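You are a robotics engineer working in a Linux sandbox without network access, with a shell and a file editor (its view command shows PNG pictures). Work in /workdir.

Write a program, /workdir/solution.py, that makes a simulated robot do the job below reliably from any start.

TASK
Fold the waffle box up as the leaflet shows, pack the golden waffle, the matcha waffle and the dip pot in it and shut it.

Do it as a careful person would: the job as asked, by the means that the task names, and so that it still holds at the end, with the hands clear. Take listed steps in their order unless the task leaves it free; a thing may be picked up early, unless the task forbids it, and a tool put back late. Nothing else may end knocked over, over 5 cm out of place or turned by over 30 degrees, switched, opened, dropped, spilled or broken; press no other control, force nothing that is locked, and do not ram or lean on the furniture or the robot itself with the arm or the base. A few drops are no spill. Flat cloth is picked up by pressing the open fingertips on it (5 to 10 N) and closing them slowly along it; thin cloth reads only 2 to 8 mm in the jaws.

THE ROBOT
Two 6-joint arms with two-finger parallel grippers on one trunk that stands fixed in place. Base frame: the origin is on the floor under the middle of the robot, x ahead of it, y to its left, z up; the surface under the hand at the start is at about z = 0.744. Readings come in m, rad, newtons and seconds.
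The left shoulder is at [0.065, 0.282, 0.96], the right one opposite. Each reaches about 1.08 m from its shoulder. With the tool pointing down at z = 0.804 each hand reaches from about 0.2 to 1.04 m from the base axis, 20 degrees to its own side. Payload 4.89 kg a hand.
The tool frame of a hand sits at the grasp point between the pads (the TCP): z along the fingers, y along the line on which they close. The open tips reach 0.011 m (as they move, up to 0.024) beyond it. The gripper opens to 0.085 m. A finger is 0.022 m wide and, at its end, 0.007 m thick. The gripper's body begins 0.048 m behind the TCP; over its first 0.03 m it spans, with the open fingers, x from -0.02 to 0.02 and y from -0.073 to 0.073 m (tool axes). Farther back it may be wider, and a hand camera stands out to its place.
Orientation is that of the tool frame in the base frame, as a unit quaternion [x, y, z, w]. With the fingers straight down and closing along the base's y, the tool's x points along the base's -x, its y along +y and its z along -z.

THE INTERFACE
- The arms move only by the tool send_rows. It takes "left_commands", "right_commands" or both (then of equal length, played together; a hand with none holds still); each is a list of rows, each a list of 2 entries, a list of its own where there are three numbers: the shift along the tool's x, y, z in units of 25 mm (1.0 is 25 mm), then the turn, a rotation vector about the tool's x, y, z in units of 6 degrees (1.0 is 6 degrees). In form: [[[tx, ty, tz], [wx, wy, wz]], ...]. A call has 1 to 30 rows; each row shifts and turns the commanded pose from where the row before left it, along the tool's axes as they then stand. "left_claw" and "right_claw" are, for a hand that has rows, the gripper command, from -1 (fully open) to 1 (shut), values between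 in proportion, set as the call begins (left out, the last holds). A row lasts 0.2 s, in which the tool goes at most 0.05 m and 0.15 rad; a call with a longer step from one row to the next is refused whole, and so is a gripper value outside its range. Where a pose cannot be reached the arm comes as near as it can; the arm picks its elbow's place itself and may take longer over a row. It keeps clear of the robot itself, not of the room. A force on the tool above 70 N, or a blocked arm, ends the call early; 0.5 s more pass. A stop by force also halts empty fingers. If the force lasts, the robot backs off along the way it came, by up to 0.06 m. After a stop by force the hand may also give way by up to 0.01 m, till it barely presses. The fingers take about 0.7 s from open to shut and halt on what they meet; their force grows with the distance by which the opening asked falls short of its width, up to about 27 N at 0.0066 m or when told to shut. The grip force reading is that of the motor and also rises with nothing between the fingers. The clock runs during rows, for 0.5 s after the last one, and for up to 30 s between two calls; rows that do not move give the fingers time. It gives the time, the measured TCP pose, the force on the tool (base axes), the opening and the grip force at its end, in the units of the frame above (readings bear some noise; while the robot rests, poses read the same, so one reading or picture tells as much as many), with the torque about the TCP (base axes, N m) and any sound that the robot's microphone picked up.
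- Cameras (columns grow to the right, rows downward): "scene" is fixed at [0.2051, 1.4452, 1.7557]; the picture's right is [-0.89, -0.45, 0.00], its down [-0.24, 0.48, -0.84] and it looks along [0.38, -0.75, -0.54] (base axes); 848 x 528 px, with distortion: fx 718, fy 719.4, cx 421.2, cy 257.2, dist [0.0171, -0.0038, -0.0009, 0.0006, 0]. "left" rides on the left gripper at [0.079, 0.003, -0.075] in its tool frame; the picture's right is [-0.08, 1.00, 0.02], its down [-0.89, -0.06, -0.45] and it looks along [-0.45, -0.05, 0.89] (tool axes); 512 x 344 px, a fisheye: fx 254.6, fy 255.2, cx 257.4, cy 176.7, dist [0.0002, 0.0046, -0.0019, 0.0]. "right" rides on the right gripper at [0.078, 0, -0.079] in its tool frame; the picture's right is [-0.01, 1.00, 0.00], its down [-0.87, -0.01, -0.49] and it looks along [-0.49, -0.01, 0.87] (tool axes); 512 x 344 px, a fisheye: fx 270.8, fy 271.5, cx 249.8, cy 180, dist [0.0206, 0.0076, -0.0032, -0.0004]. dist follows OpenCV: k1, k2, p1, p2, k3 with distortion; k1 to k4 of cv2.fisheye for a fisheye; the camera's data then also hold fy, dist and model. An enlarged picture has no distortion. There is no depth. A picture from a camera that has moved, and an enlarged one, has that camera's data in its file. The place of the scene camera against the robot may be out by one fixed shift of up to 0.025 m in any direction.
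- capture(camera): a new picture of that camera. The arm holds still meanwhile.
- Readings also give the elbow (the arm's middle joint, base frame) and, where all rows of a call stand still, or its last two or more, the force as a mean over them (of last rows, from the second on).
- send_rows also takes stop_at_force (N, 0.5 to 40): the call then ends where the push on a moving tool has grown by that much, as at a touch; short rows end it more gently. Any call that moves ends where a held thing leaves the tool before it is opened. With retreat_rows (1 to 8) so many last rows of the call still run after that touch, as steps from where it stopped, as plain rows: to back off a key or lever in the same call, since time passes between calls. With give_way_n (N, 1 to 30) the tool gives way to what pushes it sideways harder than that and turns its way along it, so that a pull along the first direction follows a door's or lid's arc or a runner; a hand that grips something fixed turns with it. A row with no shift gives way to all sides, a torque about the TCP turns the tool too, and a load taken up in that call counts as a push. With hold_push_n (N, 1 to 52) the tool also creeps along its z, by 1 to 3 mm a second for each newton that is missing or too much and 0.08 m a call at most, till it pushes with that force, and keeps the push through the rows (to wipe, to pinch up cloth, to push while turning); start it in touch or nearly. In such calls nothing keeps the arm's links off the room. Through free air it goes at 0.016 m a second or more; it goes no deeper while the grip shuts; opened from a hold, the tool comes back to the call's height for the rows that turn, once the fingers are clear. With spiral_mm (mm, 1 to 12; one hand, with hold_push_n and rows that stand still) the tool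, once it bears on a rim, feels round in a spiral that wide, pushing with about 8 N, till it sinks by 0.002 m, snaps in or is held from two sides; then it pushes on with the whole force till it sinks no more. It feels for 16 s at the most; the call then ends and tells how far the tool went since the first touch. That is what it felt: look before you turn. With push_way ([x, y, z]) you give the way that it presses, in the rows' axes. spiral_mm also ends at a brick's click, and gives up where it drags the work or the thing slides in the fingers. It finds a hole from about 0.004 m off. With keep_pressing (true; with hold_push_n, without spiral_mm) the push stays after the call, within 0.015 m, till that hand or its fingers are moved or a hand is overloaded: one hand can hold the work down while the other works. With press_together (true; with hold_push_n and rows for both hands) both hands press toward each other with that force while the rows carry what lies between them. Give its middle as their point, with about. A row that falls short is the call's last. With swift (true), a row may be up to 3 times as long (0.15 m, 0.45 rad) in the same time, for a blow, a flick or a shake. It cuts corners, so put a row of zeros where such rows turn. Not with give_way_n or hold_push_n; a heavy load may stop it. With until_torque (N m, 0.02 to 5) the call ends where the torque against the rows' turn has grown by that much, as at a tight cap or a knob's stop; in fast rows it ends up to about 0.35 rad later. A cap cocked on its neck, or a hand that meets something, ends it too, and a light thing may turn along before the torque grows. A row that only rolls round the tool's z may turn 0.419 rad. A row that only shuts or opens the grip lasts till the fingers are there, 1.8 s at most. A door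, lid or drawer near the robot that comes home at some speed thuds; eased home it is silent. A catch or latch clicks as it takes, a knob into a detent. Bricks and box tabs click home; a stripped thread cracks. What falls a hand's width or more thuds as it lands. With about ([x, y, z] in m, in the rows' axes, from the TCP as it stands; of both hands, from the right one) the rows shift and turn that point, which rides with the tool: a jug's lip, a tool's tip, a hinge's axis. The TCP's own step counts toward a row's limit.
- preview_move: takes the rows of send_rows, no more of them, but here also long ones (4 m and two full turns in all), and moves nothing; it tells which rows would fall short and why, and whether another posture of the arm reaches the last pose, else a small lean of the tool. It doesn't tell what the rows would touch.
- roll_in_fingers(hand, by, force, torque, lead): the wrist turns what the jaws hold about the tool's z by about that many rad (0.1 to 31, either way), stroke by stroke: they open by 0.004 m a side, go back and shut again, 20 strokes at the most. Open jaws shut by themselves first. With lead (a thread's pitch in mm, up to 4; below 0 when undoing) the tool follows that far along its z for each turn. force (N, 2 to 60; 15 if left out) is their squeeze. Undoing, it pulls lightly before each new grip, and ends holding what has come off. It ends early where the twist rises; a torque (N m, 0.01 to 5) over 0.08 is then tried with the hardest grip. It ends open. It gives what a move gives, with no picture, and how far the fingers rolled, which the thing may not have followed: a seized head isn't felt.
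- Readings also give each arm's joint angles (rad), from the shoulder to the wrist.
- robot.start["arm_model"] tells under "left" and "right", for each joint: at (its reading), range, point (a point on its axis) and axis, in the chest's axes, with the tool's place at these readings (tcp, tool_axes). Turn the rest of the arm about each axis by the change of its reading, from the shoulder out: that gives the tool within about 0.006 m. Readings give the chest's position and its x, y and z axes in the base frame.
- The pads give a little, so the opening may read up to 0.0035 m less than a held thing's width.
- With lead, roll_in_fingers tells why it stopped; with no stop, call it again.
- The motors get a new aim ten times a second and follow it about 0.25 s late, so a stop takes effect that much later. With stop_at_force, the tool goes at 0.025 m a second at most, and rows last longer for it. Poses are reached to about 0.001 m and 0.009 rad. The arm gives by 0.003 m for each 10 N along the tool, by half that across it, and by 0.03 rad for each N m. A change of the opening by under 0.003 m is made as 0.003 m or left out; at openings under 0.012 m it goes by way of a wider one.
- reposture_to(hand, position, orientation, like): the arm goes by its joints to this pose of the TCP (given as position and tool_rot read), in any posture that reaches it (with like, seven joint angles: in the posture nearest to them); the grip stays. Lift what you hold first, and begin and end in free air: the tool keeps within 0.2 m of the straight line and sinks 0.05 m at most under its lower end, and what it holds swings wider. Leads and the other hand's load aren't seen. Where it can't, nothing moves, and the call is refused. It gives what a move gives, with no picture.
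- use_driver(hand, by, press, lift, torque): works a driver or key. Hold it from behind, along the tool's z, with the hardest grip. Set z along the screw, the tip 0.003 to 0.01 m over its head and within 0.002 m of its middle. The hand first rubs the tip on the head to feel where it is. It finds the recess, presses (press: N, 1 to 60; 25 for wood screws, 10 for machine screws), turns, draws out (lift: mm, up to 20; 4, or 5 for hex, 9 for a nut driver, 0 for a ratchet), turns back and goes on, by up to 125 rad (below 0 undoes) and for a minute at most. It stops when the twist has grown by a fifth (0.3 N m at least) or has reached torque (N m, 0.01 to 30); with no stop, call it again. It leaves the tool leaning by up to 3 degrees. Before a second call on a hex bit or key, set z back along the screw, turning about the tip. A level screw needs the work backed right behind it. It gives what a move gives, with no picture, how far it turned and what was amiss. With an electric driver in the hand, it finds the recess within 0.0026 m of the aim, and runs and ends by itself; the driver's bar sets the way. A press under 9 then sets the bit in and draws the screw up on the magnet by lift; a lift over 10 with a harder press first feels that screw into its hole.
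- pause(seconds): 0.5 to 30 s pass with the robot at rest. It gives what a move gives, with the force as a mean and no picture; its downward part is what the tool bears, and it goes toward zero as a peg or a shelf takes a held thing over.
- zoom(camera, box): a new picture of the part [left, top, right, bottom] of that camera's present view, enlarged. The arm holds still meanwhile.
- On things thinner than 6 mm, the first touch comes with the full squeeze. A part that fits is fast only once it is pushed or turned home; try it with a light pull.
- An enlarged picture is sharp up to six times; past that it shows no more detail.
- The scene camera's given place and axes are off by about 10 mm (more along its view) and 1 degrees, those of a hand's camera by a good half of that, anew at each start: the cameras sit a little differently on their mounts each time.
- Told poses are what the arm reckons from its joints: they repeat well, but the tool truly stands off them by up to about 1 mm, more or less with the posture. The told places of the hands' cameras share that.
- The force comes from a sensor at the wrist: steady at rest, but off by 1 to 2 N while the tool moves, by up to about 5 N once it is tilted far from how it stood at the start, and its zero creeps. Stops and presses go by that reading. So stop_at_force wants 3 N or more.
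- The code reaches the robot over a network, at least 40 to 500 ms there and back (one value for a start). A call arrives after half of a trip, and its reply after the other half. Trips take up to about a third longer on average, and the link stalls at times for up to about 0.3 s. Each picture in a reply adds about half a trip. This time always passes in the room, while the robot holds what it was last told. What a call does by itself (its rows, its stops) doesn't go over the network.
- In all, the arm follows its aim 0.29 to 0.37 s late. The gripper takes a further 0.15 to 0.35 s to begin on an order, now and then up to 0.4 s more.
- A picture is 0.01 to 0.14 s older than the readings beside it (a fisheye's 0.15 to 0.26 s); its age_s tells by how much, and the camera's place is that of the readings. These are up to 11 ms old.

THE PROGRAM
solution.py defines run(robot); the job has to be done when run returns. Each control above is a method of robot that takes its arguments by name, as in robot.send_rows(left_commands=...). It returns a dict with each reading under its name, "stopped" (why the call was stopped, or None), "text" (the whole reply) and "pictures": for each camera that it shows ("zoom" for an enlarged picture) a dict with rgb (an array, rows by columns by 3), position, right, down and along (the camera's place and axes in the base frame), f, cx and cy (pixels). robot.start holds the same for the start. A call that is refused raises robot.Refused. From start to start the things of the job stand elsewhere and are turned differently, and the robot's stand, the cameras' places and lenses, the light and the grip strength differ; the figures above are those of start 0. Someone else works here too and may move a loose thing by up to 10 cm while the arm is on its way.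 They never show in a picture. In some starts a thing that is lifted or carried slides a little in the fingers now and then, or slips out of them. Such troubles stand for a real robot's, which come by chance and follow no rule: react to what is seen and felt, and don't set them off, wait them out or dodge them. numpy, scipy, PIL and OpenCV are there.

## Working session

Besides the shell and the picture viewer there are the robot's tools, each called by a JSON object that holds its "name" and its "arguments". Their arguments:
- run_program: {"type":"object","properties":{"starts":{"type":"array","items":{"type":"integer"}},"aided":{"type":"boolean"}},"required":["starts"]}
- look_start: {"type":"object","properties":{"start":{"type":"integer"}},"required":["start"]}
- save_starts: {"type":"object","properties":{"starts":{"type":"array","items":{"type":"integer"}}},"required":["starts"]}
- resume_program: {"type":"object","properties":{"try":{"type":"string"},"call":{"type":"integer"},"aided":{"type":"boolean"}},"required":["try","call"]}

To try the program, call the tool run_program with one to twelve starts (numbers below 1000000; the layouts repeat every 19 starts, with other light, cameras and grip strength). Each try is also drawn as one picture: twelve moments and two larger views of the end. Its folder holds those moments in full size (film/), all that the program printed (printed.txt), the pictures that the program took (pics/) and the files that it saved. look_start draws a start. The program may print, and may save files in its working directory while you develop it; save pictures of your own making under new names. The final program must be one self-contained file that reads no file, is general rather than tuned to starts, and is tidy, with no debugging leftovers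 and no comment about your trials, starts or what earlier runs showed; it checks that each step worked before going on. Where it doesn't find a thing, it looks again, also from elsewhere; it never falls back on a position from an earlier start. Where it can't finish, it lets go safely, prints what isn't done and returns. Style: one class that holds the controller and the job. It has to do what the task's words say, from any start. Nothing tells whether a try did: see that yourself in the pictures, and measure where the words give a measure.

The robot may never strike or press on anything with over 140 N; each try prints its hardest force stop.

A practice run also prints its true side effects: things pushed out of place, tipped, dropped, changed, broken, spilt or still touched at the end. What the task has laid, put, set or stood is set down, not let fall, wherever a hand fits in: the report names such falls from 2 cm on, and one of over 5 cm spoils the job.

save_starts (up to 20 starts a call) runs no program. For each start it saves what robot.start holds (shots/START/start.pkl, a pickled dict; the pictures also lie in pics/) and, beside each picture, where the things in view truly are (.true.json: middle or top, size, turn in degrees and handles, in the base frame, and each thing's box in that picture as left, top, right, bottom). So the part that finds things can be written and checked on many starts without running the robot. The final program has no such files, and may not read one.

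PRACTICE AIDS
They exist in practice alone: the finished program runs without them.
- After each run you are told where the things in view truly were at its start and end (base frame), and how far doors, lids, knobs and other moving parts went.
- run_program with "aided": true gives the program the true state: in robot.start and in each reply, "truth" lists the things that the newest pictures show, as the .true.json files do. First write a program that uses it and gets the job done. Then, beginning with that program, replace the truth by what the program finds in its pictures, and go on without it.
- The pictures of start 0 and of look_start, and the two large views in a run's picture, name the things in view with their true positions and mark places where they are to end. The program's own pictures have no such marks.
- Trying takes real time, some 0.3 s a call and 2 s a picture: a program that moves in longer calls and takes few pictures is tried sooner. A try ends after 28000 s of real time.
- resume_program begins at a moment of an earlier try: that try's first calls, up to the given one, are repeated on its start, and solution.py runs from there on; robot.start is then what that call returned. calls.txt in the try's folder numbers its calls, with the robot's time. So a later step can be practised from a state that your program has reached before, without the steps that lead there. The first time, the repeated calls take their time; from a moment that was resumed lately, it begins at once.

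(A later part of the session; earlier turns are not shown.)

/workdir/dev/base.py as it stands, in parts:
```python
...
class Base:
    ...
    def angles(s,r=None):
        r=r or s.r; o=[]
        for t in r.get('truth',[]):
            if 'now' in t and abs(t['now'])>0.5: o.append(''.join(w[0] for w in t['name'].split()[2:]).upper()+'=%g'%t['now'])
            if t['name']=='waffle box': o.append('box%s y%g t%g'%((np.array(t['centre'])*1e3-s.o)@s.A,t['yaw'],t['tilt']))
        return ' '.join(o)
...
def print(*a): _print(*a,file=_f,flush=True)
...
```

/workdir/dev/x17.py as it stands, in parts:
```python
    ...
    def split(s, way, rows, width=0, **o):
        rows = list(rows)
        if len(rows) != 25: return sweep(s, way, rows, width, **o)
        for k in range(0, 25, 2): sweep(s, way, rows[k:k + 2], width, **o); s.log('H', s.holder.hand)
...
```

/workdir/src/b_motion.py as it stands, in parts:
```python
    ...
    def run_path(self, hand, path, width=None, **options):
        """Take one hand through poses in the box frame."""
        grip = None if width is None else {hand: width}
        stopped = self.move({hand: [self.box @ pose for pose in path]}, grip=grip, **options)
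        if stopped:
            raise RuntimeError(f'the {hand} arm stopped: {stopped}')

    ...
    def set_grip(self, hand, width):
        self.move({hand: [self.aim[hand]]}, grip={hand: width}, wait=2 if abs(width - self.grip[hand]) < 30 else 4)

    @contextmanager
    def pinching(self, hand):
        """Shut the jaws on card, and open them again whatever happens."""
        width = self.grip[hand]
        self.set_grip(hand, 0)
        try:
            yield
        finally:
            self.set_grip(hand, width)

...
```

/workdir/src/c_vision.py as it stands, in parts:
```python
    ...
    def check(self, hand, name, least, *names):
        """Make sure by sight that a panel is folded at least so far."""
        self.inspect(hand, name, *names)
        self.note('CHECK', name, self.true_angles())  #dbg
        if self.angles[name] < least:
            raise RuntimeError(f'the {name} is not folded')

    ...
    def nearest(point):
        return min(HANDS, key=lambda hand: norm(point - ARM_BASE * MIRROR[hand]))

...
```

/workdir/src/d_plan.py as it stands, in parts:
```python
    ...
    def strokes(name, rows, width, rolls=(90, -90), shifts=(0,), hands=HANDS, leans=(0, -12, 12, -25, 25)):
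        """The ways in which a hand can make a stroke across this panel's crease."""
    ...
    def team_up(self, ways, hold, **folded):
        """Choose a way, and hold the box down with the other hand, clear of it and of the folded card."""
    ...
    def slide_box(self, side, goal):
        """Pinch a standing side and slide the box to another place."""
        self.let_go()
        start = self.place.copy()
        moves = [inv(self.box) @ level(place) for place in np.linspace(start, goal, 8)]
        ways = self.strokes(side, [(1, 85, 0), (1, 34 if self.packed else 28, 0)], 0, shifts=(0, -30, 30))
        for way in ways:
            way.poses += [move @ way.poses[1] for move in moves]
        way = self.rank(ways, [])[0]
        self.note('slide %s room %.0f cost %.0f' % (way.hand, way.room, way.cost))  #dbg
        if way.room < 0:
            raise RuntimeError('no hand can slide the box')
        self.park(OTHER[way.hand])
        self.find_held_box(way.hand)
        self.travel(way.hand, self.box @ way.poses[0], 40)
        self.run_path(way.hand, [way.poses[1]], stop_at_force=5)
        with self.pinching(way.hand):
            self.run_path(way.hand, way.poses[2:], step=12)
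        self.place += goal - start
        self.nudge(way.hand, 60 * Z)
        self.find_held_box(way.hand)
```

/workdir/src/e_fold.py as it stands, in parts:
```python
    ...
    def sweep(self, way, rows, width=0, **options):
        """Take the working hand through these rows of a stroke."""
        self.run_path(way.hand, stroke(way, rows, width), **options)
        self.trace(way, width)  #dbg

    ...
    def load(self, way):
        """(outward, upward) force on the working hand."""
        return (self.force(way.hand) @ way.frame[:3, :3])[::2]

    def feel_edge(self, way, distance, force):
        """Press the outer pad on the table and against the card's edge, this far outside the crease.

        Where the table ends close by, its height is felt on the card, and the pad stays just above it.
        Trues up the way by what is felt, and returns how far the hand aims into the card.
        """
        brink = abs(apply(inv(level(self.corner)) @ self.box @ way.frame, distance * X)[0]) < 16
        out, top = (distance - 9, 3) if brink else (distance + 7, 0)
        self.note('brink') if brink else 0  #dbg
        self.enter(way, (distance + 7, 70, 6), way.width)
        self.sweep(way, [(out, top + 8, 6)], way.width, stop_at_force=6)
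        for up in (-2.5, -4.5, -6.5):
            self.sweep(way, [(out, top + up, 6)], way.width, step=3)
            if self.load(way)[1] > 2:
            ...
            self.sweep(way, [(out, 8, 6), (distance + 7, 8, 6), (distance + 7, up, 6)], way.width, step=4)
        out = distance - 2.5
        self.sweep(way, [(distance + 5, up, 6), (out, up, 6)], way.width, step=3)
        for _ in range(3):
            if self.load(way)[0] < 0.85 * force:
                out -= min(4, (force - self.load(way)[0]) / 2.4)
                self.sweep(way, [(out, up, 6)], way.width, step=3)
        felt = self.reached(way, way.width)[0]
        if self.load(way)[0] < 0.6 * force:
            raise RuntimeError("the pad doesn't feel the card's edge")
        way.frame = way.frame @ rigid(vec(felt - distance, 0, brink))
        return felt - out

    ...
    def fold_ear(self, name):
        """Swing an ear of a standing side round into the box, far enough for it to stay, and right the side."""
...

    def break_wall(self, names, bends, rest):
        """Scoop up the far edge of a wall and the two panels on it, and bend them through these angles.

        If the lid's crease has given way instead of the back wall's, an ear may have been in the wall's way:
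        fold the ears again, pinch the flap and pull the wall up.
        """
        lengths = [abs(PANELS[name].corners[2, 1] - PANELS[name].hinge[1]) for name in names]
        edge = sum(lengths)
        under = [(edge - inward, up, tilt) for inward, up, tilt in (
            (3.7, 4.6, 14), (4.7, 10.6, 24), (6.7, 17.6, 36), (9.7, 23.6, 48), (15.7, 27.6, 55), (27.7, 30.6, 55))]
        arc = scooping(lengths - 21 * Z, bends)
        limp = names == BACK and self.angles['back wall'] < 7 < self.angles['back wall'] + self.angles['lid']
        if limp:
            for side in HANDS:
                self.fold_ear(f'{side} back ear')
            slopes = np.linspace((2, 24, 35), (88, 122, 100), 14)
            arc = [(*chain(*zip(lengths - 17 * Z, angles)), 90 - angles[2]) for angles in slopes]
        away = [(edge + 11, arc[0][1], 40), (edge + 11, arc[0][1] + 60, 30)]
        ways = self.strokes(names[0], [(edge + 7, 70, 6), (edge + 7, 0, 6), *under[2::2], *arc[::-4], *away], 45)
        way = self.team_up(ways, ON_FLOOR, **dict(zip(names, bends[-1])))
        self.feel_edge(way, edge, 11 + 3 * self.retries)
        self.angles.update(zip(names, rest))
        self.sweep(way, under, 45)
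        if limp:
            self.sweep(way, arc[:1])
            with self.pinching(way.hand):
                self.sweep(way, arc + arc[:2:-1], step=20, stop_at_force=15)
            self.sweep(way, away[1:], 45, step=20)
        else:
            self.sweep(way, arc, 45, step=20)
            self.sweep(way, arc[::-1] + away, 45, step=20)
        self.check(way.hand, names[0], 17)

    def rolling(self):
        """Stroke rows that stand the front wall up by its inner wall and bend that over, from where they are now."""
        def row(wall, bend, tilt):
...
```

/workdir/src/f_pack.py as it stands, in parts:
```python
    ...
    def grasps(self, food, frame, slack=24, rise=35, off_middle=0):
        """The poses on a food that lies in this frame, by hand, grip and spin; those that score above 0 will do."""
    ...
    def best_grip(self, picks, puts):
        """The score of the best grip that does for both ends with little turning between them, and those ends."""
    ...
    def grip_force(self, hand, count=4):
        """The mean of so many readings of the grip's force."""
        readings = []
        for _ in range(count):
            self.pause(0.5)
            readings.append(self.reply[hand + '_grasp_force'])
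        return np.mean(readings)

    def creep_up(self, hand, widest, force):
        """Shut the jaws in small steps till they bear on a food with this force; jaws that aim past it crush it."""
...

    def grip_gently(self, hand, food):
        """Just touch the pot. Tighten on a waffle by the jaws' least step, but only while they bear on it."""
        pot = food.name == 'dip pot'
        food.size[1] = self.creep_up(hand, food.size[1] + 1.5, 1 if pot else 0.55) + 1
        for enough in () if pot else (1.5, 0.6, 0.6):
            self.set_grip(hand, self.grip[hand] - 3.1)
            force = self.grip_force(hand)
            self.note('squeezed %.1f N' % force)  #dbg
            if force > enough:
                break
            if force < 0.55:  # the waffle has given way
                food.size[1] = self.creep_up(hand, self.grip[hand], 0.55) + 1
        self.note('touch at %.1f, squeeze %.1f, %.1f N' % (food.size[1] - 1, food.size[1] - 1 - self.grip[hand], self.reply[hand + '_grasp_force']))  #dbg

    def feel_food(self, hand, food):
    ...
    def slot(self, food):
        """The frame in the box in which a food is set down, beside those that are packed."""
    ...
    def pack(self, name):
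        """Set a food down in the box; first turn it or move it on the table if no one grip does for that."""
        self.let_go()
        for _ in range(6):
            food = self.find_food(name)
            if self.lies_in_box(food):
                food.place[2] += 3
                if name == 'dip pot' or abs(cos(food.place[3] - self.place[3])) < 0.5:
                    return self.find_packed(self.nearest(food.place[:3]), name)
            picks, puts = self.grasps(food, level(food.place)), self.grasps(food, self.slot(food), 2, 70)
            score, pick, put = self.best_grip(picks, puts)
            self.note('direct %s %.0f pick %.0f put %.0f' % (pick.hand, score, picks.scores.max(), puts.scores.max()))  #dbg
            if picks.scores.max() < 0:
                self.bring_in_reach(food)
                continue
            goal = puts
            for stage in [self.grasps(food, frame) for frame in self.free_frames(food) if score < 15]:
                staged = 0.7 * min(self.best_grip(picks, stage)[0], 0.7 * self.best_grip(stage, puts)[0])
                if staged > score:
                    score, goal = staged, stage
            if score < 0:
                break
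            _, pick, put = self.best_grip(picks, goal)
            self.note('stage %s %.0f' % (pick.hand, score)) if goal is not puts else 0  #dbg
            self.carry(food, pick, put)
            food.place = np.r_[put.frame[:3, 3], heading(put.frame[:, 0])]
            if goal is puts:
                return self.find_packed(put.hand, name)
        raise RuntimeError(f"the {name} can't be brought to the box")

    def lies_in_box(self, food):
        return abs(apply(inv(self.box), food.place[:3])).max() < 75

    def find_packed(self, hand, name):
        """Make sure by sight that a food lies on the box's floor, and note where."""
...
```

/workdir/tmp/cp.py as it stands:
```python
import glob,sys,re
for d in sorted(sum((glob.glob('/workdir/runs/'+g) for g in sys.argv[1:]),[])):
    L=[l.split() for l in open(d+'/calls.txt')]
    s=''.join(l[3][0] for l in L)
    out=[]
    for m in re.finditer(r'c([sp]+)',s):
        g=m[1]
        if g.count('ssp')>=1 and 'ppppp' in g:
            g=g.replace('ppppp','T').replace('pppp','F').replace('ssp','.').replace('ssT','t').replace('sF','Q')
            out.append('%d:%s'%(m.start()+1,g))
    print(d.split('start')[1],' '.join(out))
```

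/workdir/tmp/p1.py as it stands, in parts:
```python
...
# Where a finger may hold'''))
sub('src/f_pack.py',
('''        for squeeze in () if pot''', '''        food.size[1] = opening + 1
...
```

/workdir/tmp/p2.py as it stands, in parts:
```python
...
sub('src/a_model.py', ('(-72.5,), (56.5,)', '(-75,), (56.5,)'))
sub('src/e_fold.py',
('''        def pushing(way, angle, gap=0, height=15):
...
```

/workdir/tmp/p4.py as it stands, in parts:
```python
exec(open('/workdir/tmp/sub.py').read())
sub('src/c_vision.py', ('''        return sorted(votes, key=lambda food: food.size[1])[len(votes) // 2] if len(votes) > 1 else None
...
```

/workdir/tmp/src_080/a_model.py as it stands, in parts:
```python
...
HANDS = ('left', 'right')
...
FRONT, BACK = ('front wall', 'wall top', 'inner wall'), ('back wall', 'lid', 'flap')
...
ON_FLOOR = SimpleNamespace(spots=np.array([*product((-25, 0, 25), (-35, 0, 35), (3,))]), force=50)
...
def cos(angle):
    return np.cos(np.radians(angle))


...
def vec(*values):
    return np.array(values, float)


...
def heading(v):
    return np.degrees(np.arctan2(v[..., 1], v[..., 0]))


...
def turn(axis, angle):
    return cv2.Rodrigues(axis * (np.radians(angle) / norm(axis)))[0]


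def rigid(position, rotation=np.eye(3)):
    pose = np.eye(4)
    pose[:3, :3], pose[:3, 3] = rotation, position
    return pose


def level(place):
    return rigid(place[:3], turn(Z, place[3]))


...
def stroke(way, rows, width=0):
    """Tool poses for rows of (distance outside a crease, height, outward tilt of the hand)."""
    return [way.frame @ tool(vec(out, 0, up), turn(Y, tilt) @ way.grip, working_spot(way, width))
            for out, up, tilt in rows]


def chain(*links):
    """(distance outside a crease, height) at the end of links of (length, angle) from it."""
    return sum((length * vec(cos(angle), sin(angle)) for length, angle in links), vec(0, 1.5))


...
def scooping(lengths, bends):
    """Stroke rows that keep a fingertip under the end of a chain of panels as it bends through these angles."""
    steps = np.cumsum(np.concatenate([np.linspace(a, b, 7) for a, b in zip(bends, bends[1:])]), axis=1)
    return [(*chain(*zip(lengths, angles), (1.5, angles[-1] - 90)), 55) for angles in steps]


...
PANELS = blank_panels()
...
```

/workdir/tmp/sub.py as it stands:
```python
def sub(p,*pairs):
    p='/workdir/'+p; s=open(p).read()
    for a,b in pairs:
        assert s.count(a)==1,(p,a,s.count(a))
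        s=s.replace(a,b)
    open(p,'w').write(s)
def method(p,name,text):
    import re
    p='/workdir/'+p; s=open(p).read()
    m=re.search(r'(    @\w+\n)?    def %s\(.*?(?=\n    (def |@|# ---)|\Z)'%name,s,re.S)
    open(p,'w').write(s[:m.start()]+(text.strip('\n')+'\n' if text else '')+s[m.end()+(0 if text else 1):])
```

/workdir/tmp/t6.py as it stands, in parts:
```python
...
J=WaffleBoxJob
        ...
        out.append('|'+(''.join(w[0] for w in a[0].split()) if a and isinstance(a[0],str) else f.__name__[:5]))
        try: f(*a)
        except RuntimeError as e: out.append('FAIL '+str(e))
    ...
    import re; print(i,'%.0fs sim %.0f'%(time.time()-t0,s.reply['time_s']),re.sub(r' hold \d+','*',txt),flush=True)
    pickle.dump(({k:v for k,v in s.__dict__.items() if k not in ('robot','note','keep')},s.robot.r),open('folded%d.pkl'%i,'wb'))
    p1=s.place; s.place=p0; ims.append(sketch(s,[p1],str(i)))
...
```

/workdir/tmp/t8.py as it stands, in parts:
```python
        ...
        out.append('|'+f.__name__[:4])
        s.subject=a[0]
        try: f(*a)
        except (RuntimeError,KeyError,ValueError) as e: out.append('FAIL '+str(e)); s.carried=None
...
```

```bash
cd /workdir
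cat > tmp/bw.py <<'EOF'
import glob,re,sys
for d in sorted(sum((glob.glob('/workdir/runs/'+g) for g in sys.argv[1:]),[])):
    try: T=open(d+'/log.txt').read()
    except: continue
    segs=[s for s in T.split('STEP ') if s.startswith("break_wall ('back")]
    if 'BW=' not in T or not segs: continue
    a=dict(BW=0,L=0,LF=0); out=[]
    for s in segs:
        o=[]
        for l in s.split('\n'):
            a.update({k:float(v) for k,v in re.findall(r' (BW|L|LF)=(\S+)',l)})
            m=re.search(r' sw . \[\s*(\S+)\s+(\S+)\s*\] F \[\s*(\S+)\s+(\S+)\s*\]',l)
            if m and float(m[2])>20: o.append('%.0f/%.0f/%.0f'%tuple(a.values()))
            elif m: pre='(F%.0f)'%float(m[3])
        out.append(pre+' '.join(o[:3] if len(segs)>1 else o[:1]))
    print(d[-12:].replace('_start',':').lstrip('/'),' | '.join(out), end='\n' if len(segs)>1 else '; ')
EOF
python3 tmp/bw.py '068*' '070*' '076*' '079*'; echo; awk '$2>850 {printf "%s", substr($4,1,1); if (NR%10==0) printf "[%s:%d]", $1,$2}' runs/081_start205/calls.txt; ls runs/081_start205/pics | grep png | tail -22 | tr '\n' ' '
```

```text
068:101 (F10)4/5/14; 068:104 (F10)0/4/23; 068:106 (F12)3/0/26; 068:111 (F12)0/5/15; 068:114 (F10)0/6/13; 068:115 (F10)4/0/15; 068:117 (F11)0/5/12; 068:118 (F12)0/4/25; 068:120 (F10)0/5/13; 068:127 (F11)4/0/15; 068:130 (F11)0/4/14; 068:99 (F11)0/5/18; 070:134 (F10) | (F13)5/4/17 90/25/17 26/25/13
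070:135 (F11)0/4/23; 070:136 (F11)0/4/22; 070:137 (F10)0/4/17; 070:138 (F10)0/4/22; 070:140 (F10)5/5/12; 070:141 (F10)0/5/17; 070:143 (F10)0/5/12; 070:145 (F11)3/0/25; 070:148 (F11)0/5/18; 070:150 (F11)0/5/18; 076:166 (F12)0/5/16; 076:169 (F10)0/5/13; 076:170 (F10)5/5/13; 076:171 (F12)0/0/8 0/0/8 0/0/8 | (F13)0/5/12 0/15/12 0/15/10 | (F17)0/13/10 1/13/10 8/25/7
076:172 (F10)0/5/16 0/14/16 0/14/13 | (F14)0/12/14 2/12/14 9/12/8
076:175 (F10) | (F13)4/5/19 0/15/19 0/15/14 | (F16)0/12/15 1/12/15 8/12/7
076:178 (F10)4/4/23; 079:171 (F11)0/0/8 0/0/8 0/0/8 | (F14)0/5/12 0/14/12 0/14/10 | (F16)0/13/10 1/13/10 9/24/7
079:172 (F11)0/5/17 0/14/17 0/14/14 | (F14)0/12/14 2/12/14 9/12/8
079:175 (F10)0/5/17 0/14/17 0/14/13 | (F13)0/12/14 2/12/14 9/12/8
079:180 (F11)4/0/14 0/14/14 0/14/11 | (F14)0/12/12 1/12/12 8/12/7

ssssss[280:867]ssssscssss[290:894]ssssssssss[300:928]sssssscsss[310:956]sssssssssc[320:988]sscssssscs[330:1024]csssssssss[340:1053]scssssssss[350:1075]ssssssscsc[360:1102]ssssssssss[370:1144]sscsssssps[380:1188]sscsssssss[390:1227]ssssssscss[400:1257]sssspssssc[410:1297]ssssscscss[420:1340]sssssscsss[430:1364]ssssssssss[440:1383]s247_left.png 260_left.png 275_left.png 288_left.png 291_left.png 306_left.png 334_left.png 357_right.png 370_right.png 374_right.png 380_left.png 382_left.png 394_right.png 410_left.png 412_left.png 426_left.png 437_left.png 453_right.png 465_right.png 472_left.png 474_left.png 483_right.png 
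```

```bash
cd /workdir && cat > /tmp/e.py <<'EOF'
exec(open('/workdir/tmp/sub.py').read())
method('src/f_pack.py','grip_gently','''    def grip_gently(self, hand, food):
        """Just touch the pot. Tighten on a waffle by the jaws' least step, and begin anew only if it gives way."""
        pot, opening = food.name == 'dip pot', food.size[1] + 1.5
        for _ in range(3):
            opening = self.creep_up(hand, opening, 1 if pot else 0.55)
            food.size[1] = opening + 1
            if pot:
                break
            opening -= 3.1
            self.set_grip(hand, opening)
            if self.grip_force(hand) > 0.45:
                break
        self.note('touch at %.1f, squeeze %.1f, %.1f N' % (food.size[1] - 1, food.size[1] - 1 - self.grip[hand], self.reply[hand + '_grasp_force']))  #dbg
''')
sub('src/f_pack.py',
("""            if self.lies_in_box(food):
                food.place[2] += 3
                if name == 'dip pot' or abs(cos(food.place[3] - self.place[3])) < 0.5:
                    return self.find_packed(self.nearest(food.place[:3]), name)
            picks, puts = self.grasps(food, level(food.place)), self.grasps(food, self.slot(food), 2, 70)
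            score, pick, put = self.best_grip(picks, puts)
""","""            inside = self.lies_in_box(food)
            food.place[2] += 3 * inside
            picks = self.grasps(food, level(food.place), 14 if inside else 24)
            puts = self.grasps(food, self.slot(food), 2, 35 if inside else 70)
            score, pick, put = self.best_grip(picks, puts)
            square = name == 'dip pot' or abs(cos(food.place[3] - self.place[3])) < 0.5
            if inside and square and (score < 15 or self.retries > 2):
                return self.find_packed(self.nearest(food.place[:3]), name)
"""),
("""        \"\"\"Set a food down in the box; first turn it or move it on the table if no one grip does for that.\"\"\"
""","""        \"\"\"Set a food down in the box; first turn it or move it on the table if no one grip does for that.

        One that has slipped into the box is set in its place too, if a hand fits round it.
        \"\"\"
"""))
method('src/e_fold.py','break_wall','''    def break_wall(self, names, bends, rest):
        """Scoop up the far edge of a wall and the two panels on it, and bend them through these angles.

        If the lid or the flap has given way instead of the back wall, an ear may have been in the wall's way:
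        fold the ears again, pinch the flap and pull the wall up.
        """
        lengths = [abs(PANELS[name].corners[2, 1] - PANELS[name].hinge[1]) for name in names]
        edge = sum(lengths)
        under = [(edge - inward, up, tilt) for inward, up, tilt in (
            (3.7, 4.6, 14), (4.7, 10.6, 24), (6.7, 17.6, 36), (9.7, 23.6, 48), (15.7, 27.6, 55), (27.7, 30.6, 55))]
        arc = scooping(lengths - 21 * Z, bends)
        away = [(edge + 11, arc[0][1], 40), (edge + 11, arc[0][1] + 60, 30)]
        wall, lid, flap = (self.angles[name] for name in BACK)
        limp = names == BACK and (wall < 7 < wall + lid or flap > 22 or self.retries > 1)
        if limp:
            for side in HANDS if wall < 7 else ():
                self.fold_ear(f'{side} back ear')
            slopes = [(0, 8, 35), *np.linspace((2, 24, 35), (88, 122, 100), 14)]
            arc = [(*chain(*zip(lengths - 17 * Z, angles)), 90 - angles[2]) for angles in slopes]
        ways = self.strokes(names[0], [(edge + 7, 70, 6), (edge + 7, 0, 6), *under[2::2], *arc[::-4], *away], 45)
        way = self.team_up(ways, ON_FLOOR, **dict(zip(names, bends[-1])))
        self.feel_edge(way, edge, 11 + 3 * self.retries, may_yield=limp)
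        self.angles.update(zip(names, rest))
        self.sweep(way, under, 45)
        if limp:
            self.run_path(way.hand, stroke(way, under[-1:], 20), 20, wait=3)
            self.sweep(way, arc[:1])
            with self.pinching(way.hand, 45):
                self.sweep(way, arc + arc[:3:-1], step=20, stop_at_force=15)
            self.sweep(way, away[1:], 45, step=20)
        else:
            self.sweep(way, arc, 45, step=20)
            self.sweep(way, arc[::-1] + away, 45, step=20)
        self.check(way.hand, names[0], 17, *(BACK if limp else ()))
''')
sub('src/e_fold.py',
("def feel_edge(self, way, distance, force):","def feel_edge(self, way, distance, force, may_yield=False):"),
("""        Trues up the way by what is felt, and returns how far the hand aims into the card.
""","""        Trues up the way by what is felt, and returns how far the hand aims into the card, unless that yields.
"""),
("""        if self.load(way)[0] < 0.6 * force:
            raise""","""        if self.load(way)[0] < 0.6 * force:
            if may_yield:
                return None
            raise"""))
sub('src/b_motion.py',
("""    def pinching(self, hand):
        \"\"\"Shut the jaws on card, and open them again whatever happens.\"\"\"
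        width = self.grip[hand]
""","""    def pinching(self, hand, width):
        \"\"\"Shut the jaws on card, and open them to this width afterward whatever happens.\"\"\"
"""))
sub('src/d_plan.py',("self.pinching(way.hand)","self.pinching(way.hand, 40)"))
EOF
python3 /tmp/e.py && ./build.sh dev/x5.py && python3 - <<'EOF'
s=open('/workdir/tmp/t8.py').read()
s=s.replace("        s.subject=a[0]\n","""        s.subject=a[0]; s.retries=0
        if f.__name__=='pack':
            s.retries=1; F=s.slot(s.real[a[0]])@rigid(vec(6,-5,-3),turn(Z,15)); s.real[a[0]]=SimpleNamespace(name=a[0],size=s.real[a[0]].size,place=np.r_[F[:3,3],heading(F[:,0])])
""").replace("[12:]","[12:18]")
open('/workdir/tmp/t11.py','w').write(s)
s=open('/workdir/tmp/t6.py').read()
s=s.replace("        try: f(*a)","        s.retries=2*(a[0]==BACK); s.subject=a[0]\n        J.load=(lambda s,w: vec(1,5)) if s.retries else (lambda s,w: vec(30,5))\n        try: f(*a)").replace("[:12]","[:9]")
s=s[:s.index("    pickle.dump")]
open('/workdir/tmp/t12.py','w').write(s)
EOF
./dry.sh tmp/t11.py 0 4 9 13 | cut -c1-330; ./dry.sh tmp/t12.py 15 0 | rev | cut -c1-260 | rev
```

```text
0 8s sim 298 |pack R 40,43,45 lean4 h65 |push |pack |push |pack R 38,39,45 lean4 h65 |draw
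4 12s sim 371 |pack L 42,45,45 lean0 h62 |push |pack R 21,23,23 lean11 h66 |push |pack R 37,38,45 lean11 h66 |draw
9 10s sim 283 |pack L 40,43,45 lean4 h65 |push |pack |push |pack R 39,39,45 lean4 h64 |draw
13 11s sim 347 |pack L 42,45,45 lean0 h62 |push |pack L 18,24,24 lean10 h120 |push |pack L 41,43,45 lean4 h65 |draw
bash: rev: command not found
bash: rev: command not found
```

```bash
cd /workdir && ls tmp/o1.txt tmp/o2.txt && grep -o "FAIL[^|]*\|Error.*" tmp/o1.txt tmp/o2.txt | head; cut -c1-300 tmp/o1.txt | head -20; cat tmp/t12.py
```

```text
tmp/o1.txt
tmp/o2.txt
tmp/o1.txt:FAIL the hands have no:for it
15 50s sim 776 |rs L:25/0* |ls move by [-84.6  64.6   0.   36. ] from -23 slide L:25/0 L:25/0* |lbe L:14/0* (25 25 581) EAR L back ear 90 0 0 over 0 |rbe R:25/4* EAR R back ear 90 0 12 over 0 |lfe L:25/0* EAR L front ear 90 0 0 over 0 |rfe L:25/1* EAR R front ear 45 0 0 over 0 |break L:25/0* |roll_ 
exec(open('/workdir/tmp/dryrobot.py').read())
J=WaffleBoxJob
J.force=lambda s,h: 40*Z
J.load=lambda s,w: vec(30,5)
J.fit_box=lambda s,*a,**k: 1
J.match_box=lambda s,*a,**k: 1
J.find_box=lambda s,*a: (1,0)
J.check=lambda s,h,n,*a: s.inspect(h)
J.trace=J.log=lambda *a:0; J.press_home=lambda *a:0
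ims=[]
for i in map(int,sys.argv[1:]):
    s=job(i); out=[]; t0=time.time()
    s.note=lambda *a: a[0].startswith('pressed') or out.append(a[0] if a[0].startswith('tray') else ' '.join(map(str,a)))
    s.move({hand: [rigid(Z * max(0, REST_HEIGHT - aim[2, 3])) @ aim] for hand, aim in s.aim.items()})
    p0=s.place.copy(); s.clicks=2
    for f,*a in s.steps()[:9]:
        out.append('|'+(''.join(w[0] for w in a[0].split()) if a and isinstance(a[0],str) else f.__name__[:5]))
        s.retries=2*(a[0]==BACK); s.subject=a[0]
        J.load=(lambda s,w: vec(1,5)) if s.retries else (lambda s,w: vec(30,5))
        try: f(*a)
        except RuntimeError as e: out.append('FAIL '+str(e))
    s.let_go(); s.back_off()
    txt=' '.join(out).replace('team ','').replace(' room ',':').replace(' cost ','/').replace('left','L').replace('right','R').replace(' hold 0','')
    import re; print(i,'%.0fs sim %.0f'%(time.time()-t0,s.reply['time_s']),re.sub(r' hold \d+','*',txt),flush=True)
```

```bash
cd /workdir && diff -r tmp/src_080 src
```

```text
diff -r tmp/src_080/b_motion.py src/b_motion.py
89,91c89,90
<     def pinching(self, hand):
<         """Shut the jaws on card, and open them again whatever happens."""
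<         width = self.grip[hand]
---
>     def pinching(self, hand, width):
>         """Shut the jaws on card, and open them to this width afterward whatever happens."""
diff -r tmp/src_080/d_plan.py src/d_plan.py
211c211
<         with self.pinching(way.hand):
---
>         with self.pinching(way.hand, 40):
diff -r tmp/src_080/e_fold.py src/e_fold.py
21c21
<     def feel_edge(self, way, distance, force):
---
>     def feel_edge(self, way, distance, force, may_yield=False):
25c25
<         Trues up the way by what is felt, and returns how far the hand aims into the card.
---
>         Trues up the way by what is felt, and returns how far the hand aims into the card, unless that yields.
47a48,49
>             if may_yield:
>                 return None
155c157
<         If the lid's crease has given way instead of the back wall's, an ear may have been in the wall's way:
---
>         If the lid or the flap has given way instead of the back wall, an ear may have been in the wall's way:
163c165,167
<         limp = names == BACK and self.angles['back wall'] < 7 < self.angles['back wall'] + self.angles['lid']
---
>         away = [(edge + 11, arc[0][1], 40), (edge + 11, arc[0][1] + 60, 30)]
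>         wall, lid, flap = (self.angles[name] for name in BACK)
>         limp = names == BACK and (wall < 7 < wall + lid or flap > 22 or self.retries > 1)
165c169
<             for side in HANDS:
---
>             for side in HANDS if wall < 7 else ():
167c171
<             slopes = np.linspace((2, 24, 35), (88, 122, 100), 14)
---
>             slopes = [(0, 8, 35), *np.linspace((2, 24, 35), (88, 122, 100), 14)]
169d172
<         away = [(edge + 11, arc[0][1], 40), (edge + 11, arc[0][1] + 60, 30)]
172c175
<         self.feel_edge(way, edge, 11 + 3 * self.retries)
---
>         self.feel_edge(way, edge, 11 + 3 * self.retries, may_yield=limp)
175a179
>             self.run_path(way.hand, stroke(way, under[-1:], 20), 20, wait=3)
177,178c181,182
<             with self.pinching(way.hand):
<                 self.sweep(way, arc + arc[:2:-1], step=20, stop_at_force=15)
---
>             with self.pinching(way.hand, 45):
>                 self.sweep(way, arc + arc[:3:-1], step=20, stop_at_force=15)
183c187
<         self.check(way.hand, names[0], 17)
---
>         self.check(way.hand, names[0], 17, *(BACK if limp else ()))
diff -r tmp/src_080/f_pack.py src/f_pack.py
56,63c56,65
<         """Just touch the pot. Tighten on a waffle by the jaws' least step, but only while they bear on it."""
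<         pot = food.name == 'dip pot'
<         food.size[1] = self.creep_up(hand, food.size[1] + 1.5, 1 if pot else 0.55) + 1
<         for enough in () if pot else (1.5, 0.6, 0.6):
<             self.set_grip(hand, self.grip[hand] - 3.1)
<             force = self.grip_force(hand)
<             self.note('squeezed %.1f N' % force)  #dbg
<             if force > enough:
---
>         """Just touch the pot. Tighten on a waffle by the jaws' least step, and begin anew only if it gives way."""
>         pot, opening = food.name == 'dip pot', food.size[1] + 1.5
>         for _ in range(3):
>             opening = self.creep_up(hand, opening, 1 if pot else 0.55)
>             food.size[1] = opening + 1
>             if pot:
>                 break
>             opening -= 3.1
>             self.set_grip(hand, opening)
>             if self.grip_force(hand) > 0.45:
65,66d66
<             if force < 0.55:  # the waffle has given way
<                 food.size[1] = self.creep_up(hand, self.grip[hand], 0.55) + 1
224c224,227
<         """Set a food down in the box; first turn it or move it on the table if no one grip does for that."""
---
>         """Set a food down in the box; first turn it or move it on the table if no one grip does for that.
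> 
>         One that has slipped into the box is set in its place too, if a hand fits round it.
>         """
228,232c231,234
<             if self.lies_in_box(food):
<                 food.place[2] += 3
<                 if name == 'dip pot' or abs(cos(food.place[3] - self.place[3])) < 0.5:
<                     return self.find_packed(self.nearest(food.place[:3]), name)
<             picks, puts = self.grasps(food, level(food.place)), self.grasps(food, self.slot(food), 2, 70)
---
>             inside = self.lies_in_box(food)
>             food.place[2] += 3 * inside
>             picks = self.grasps(food, level(food.place), 14 if inside else 24)
>             puts = self.grasps(food, self.slot(food), 2, 35 if inside else 70)
233a236,238
>             square = name == 'dip pot' or abs(cos(food.place[3] - self.place[3])) < 0.5
>             if inside and square and (score < 15 or self.retries > 2):
>                 return self.find_packed(self.nearest(food.place[:3]), name)
```

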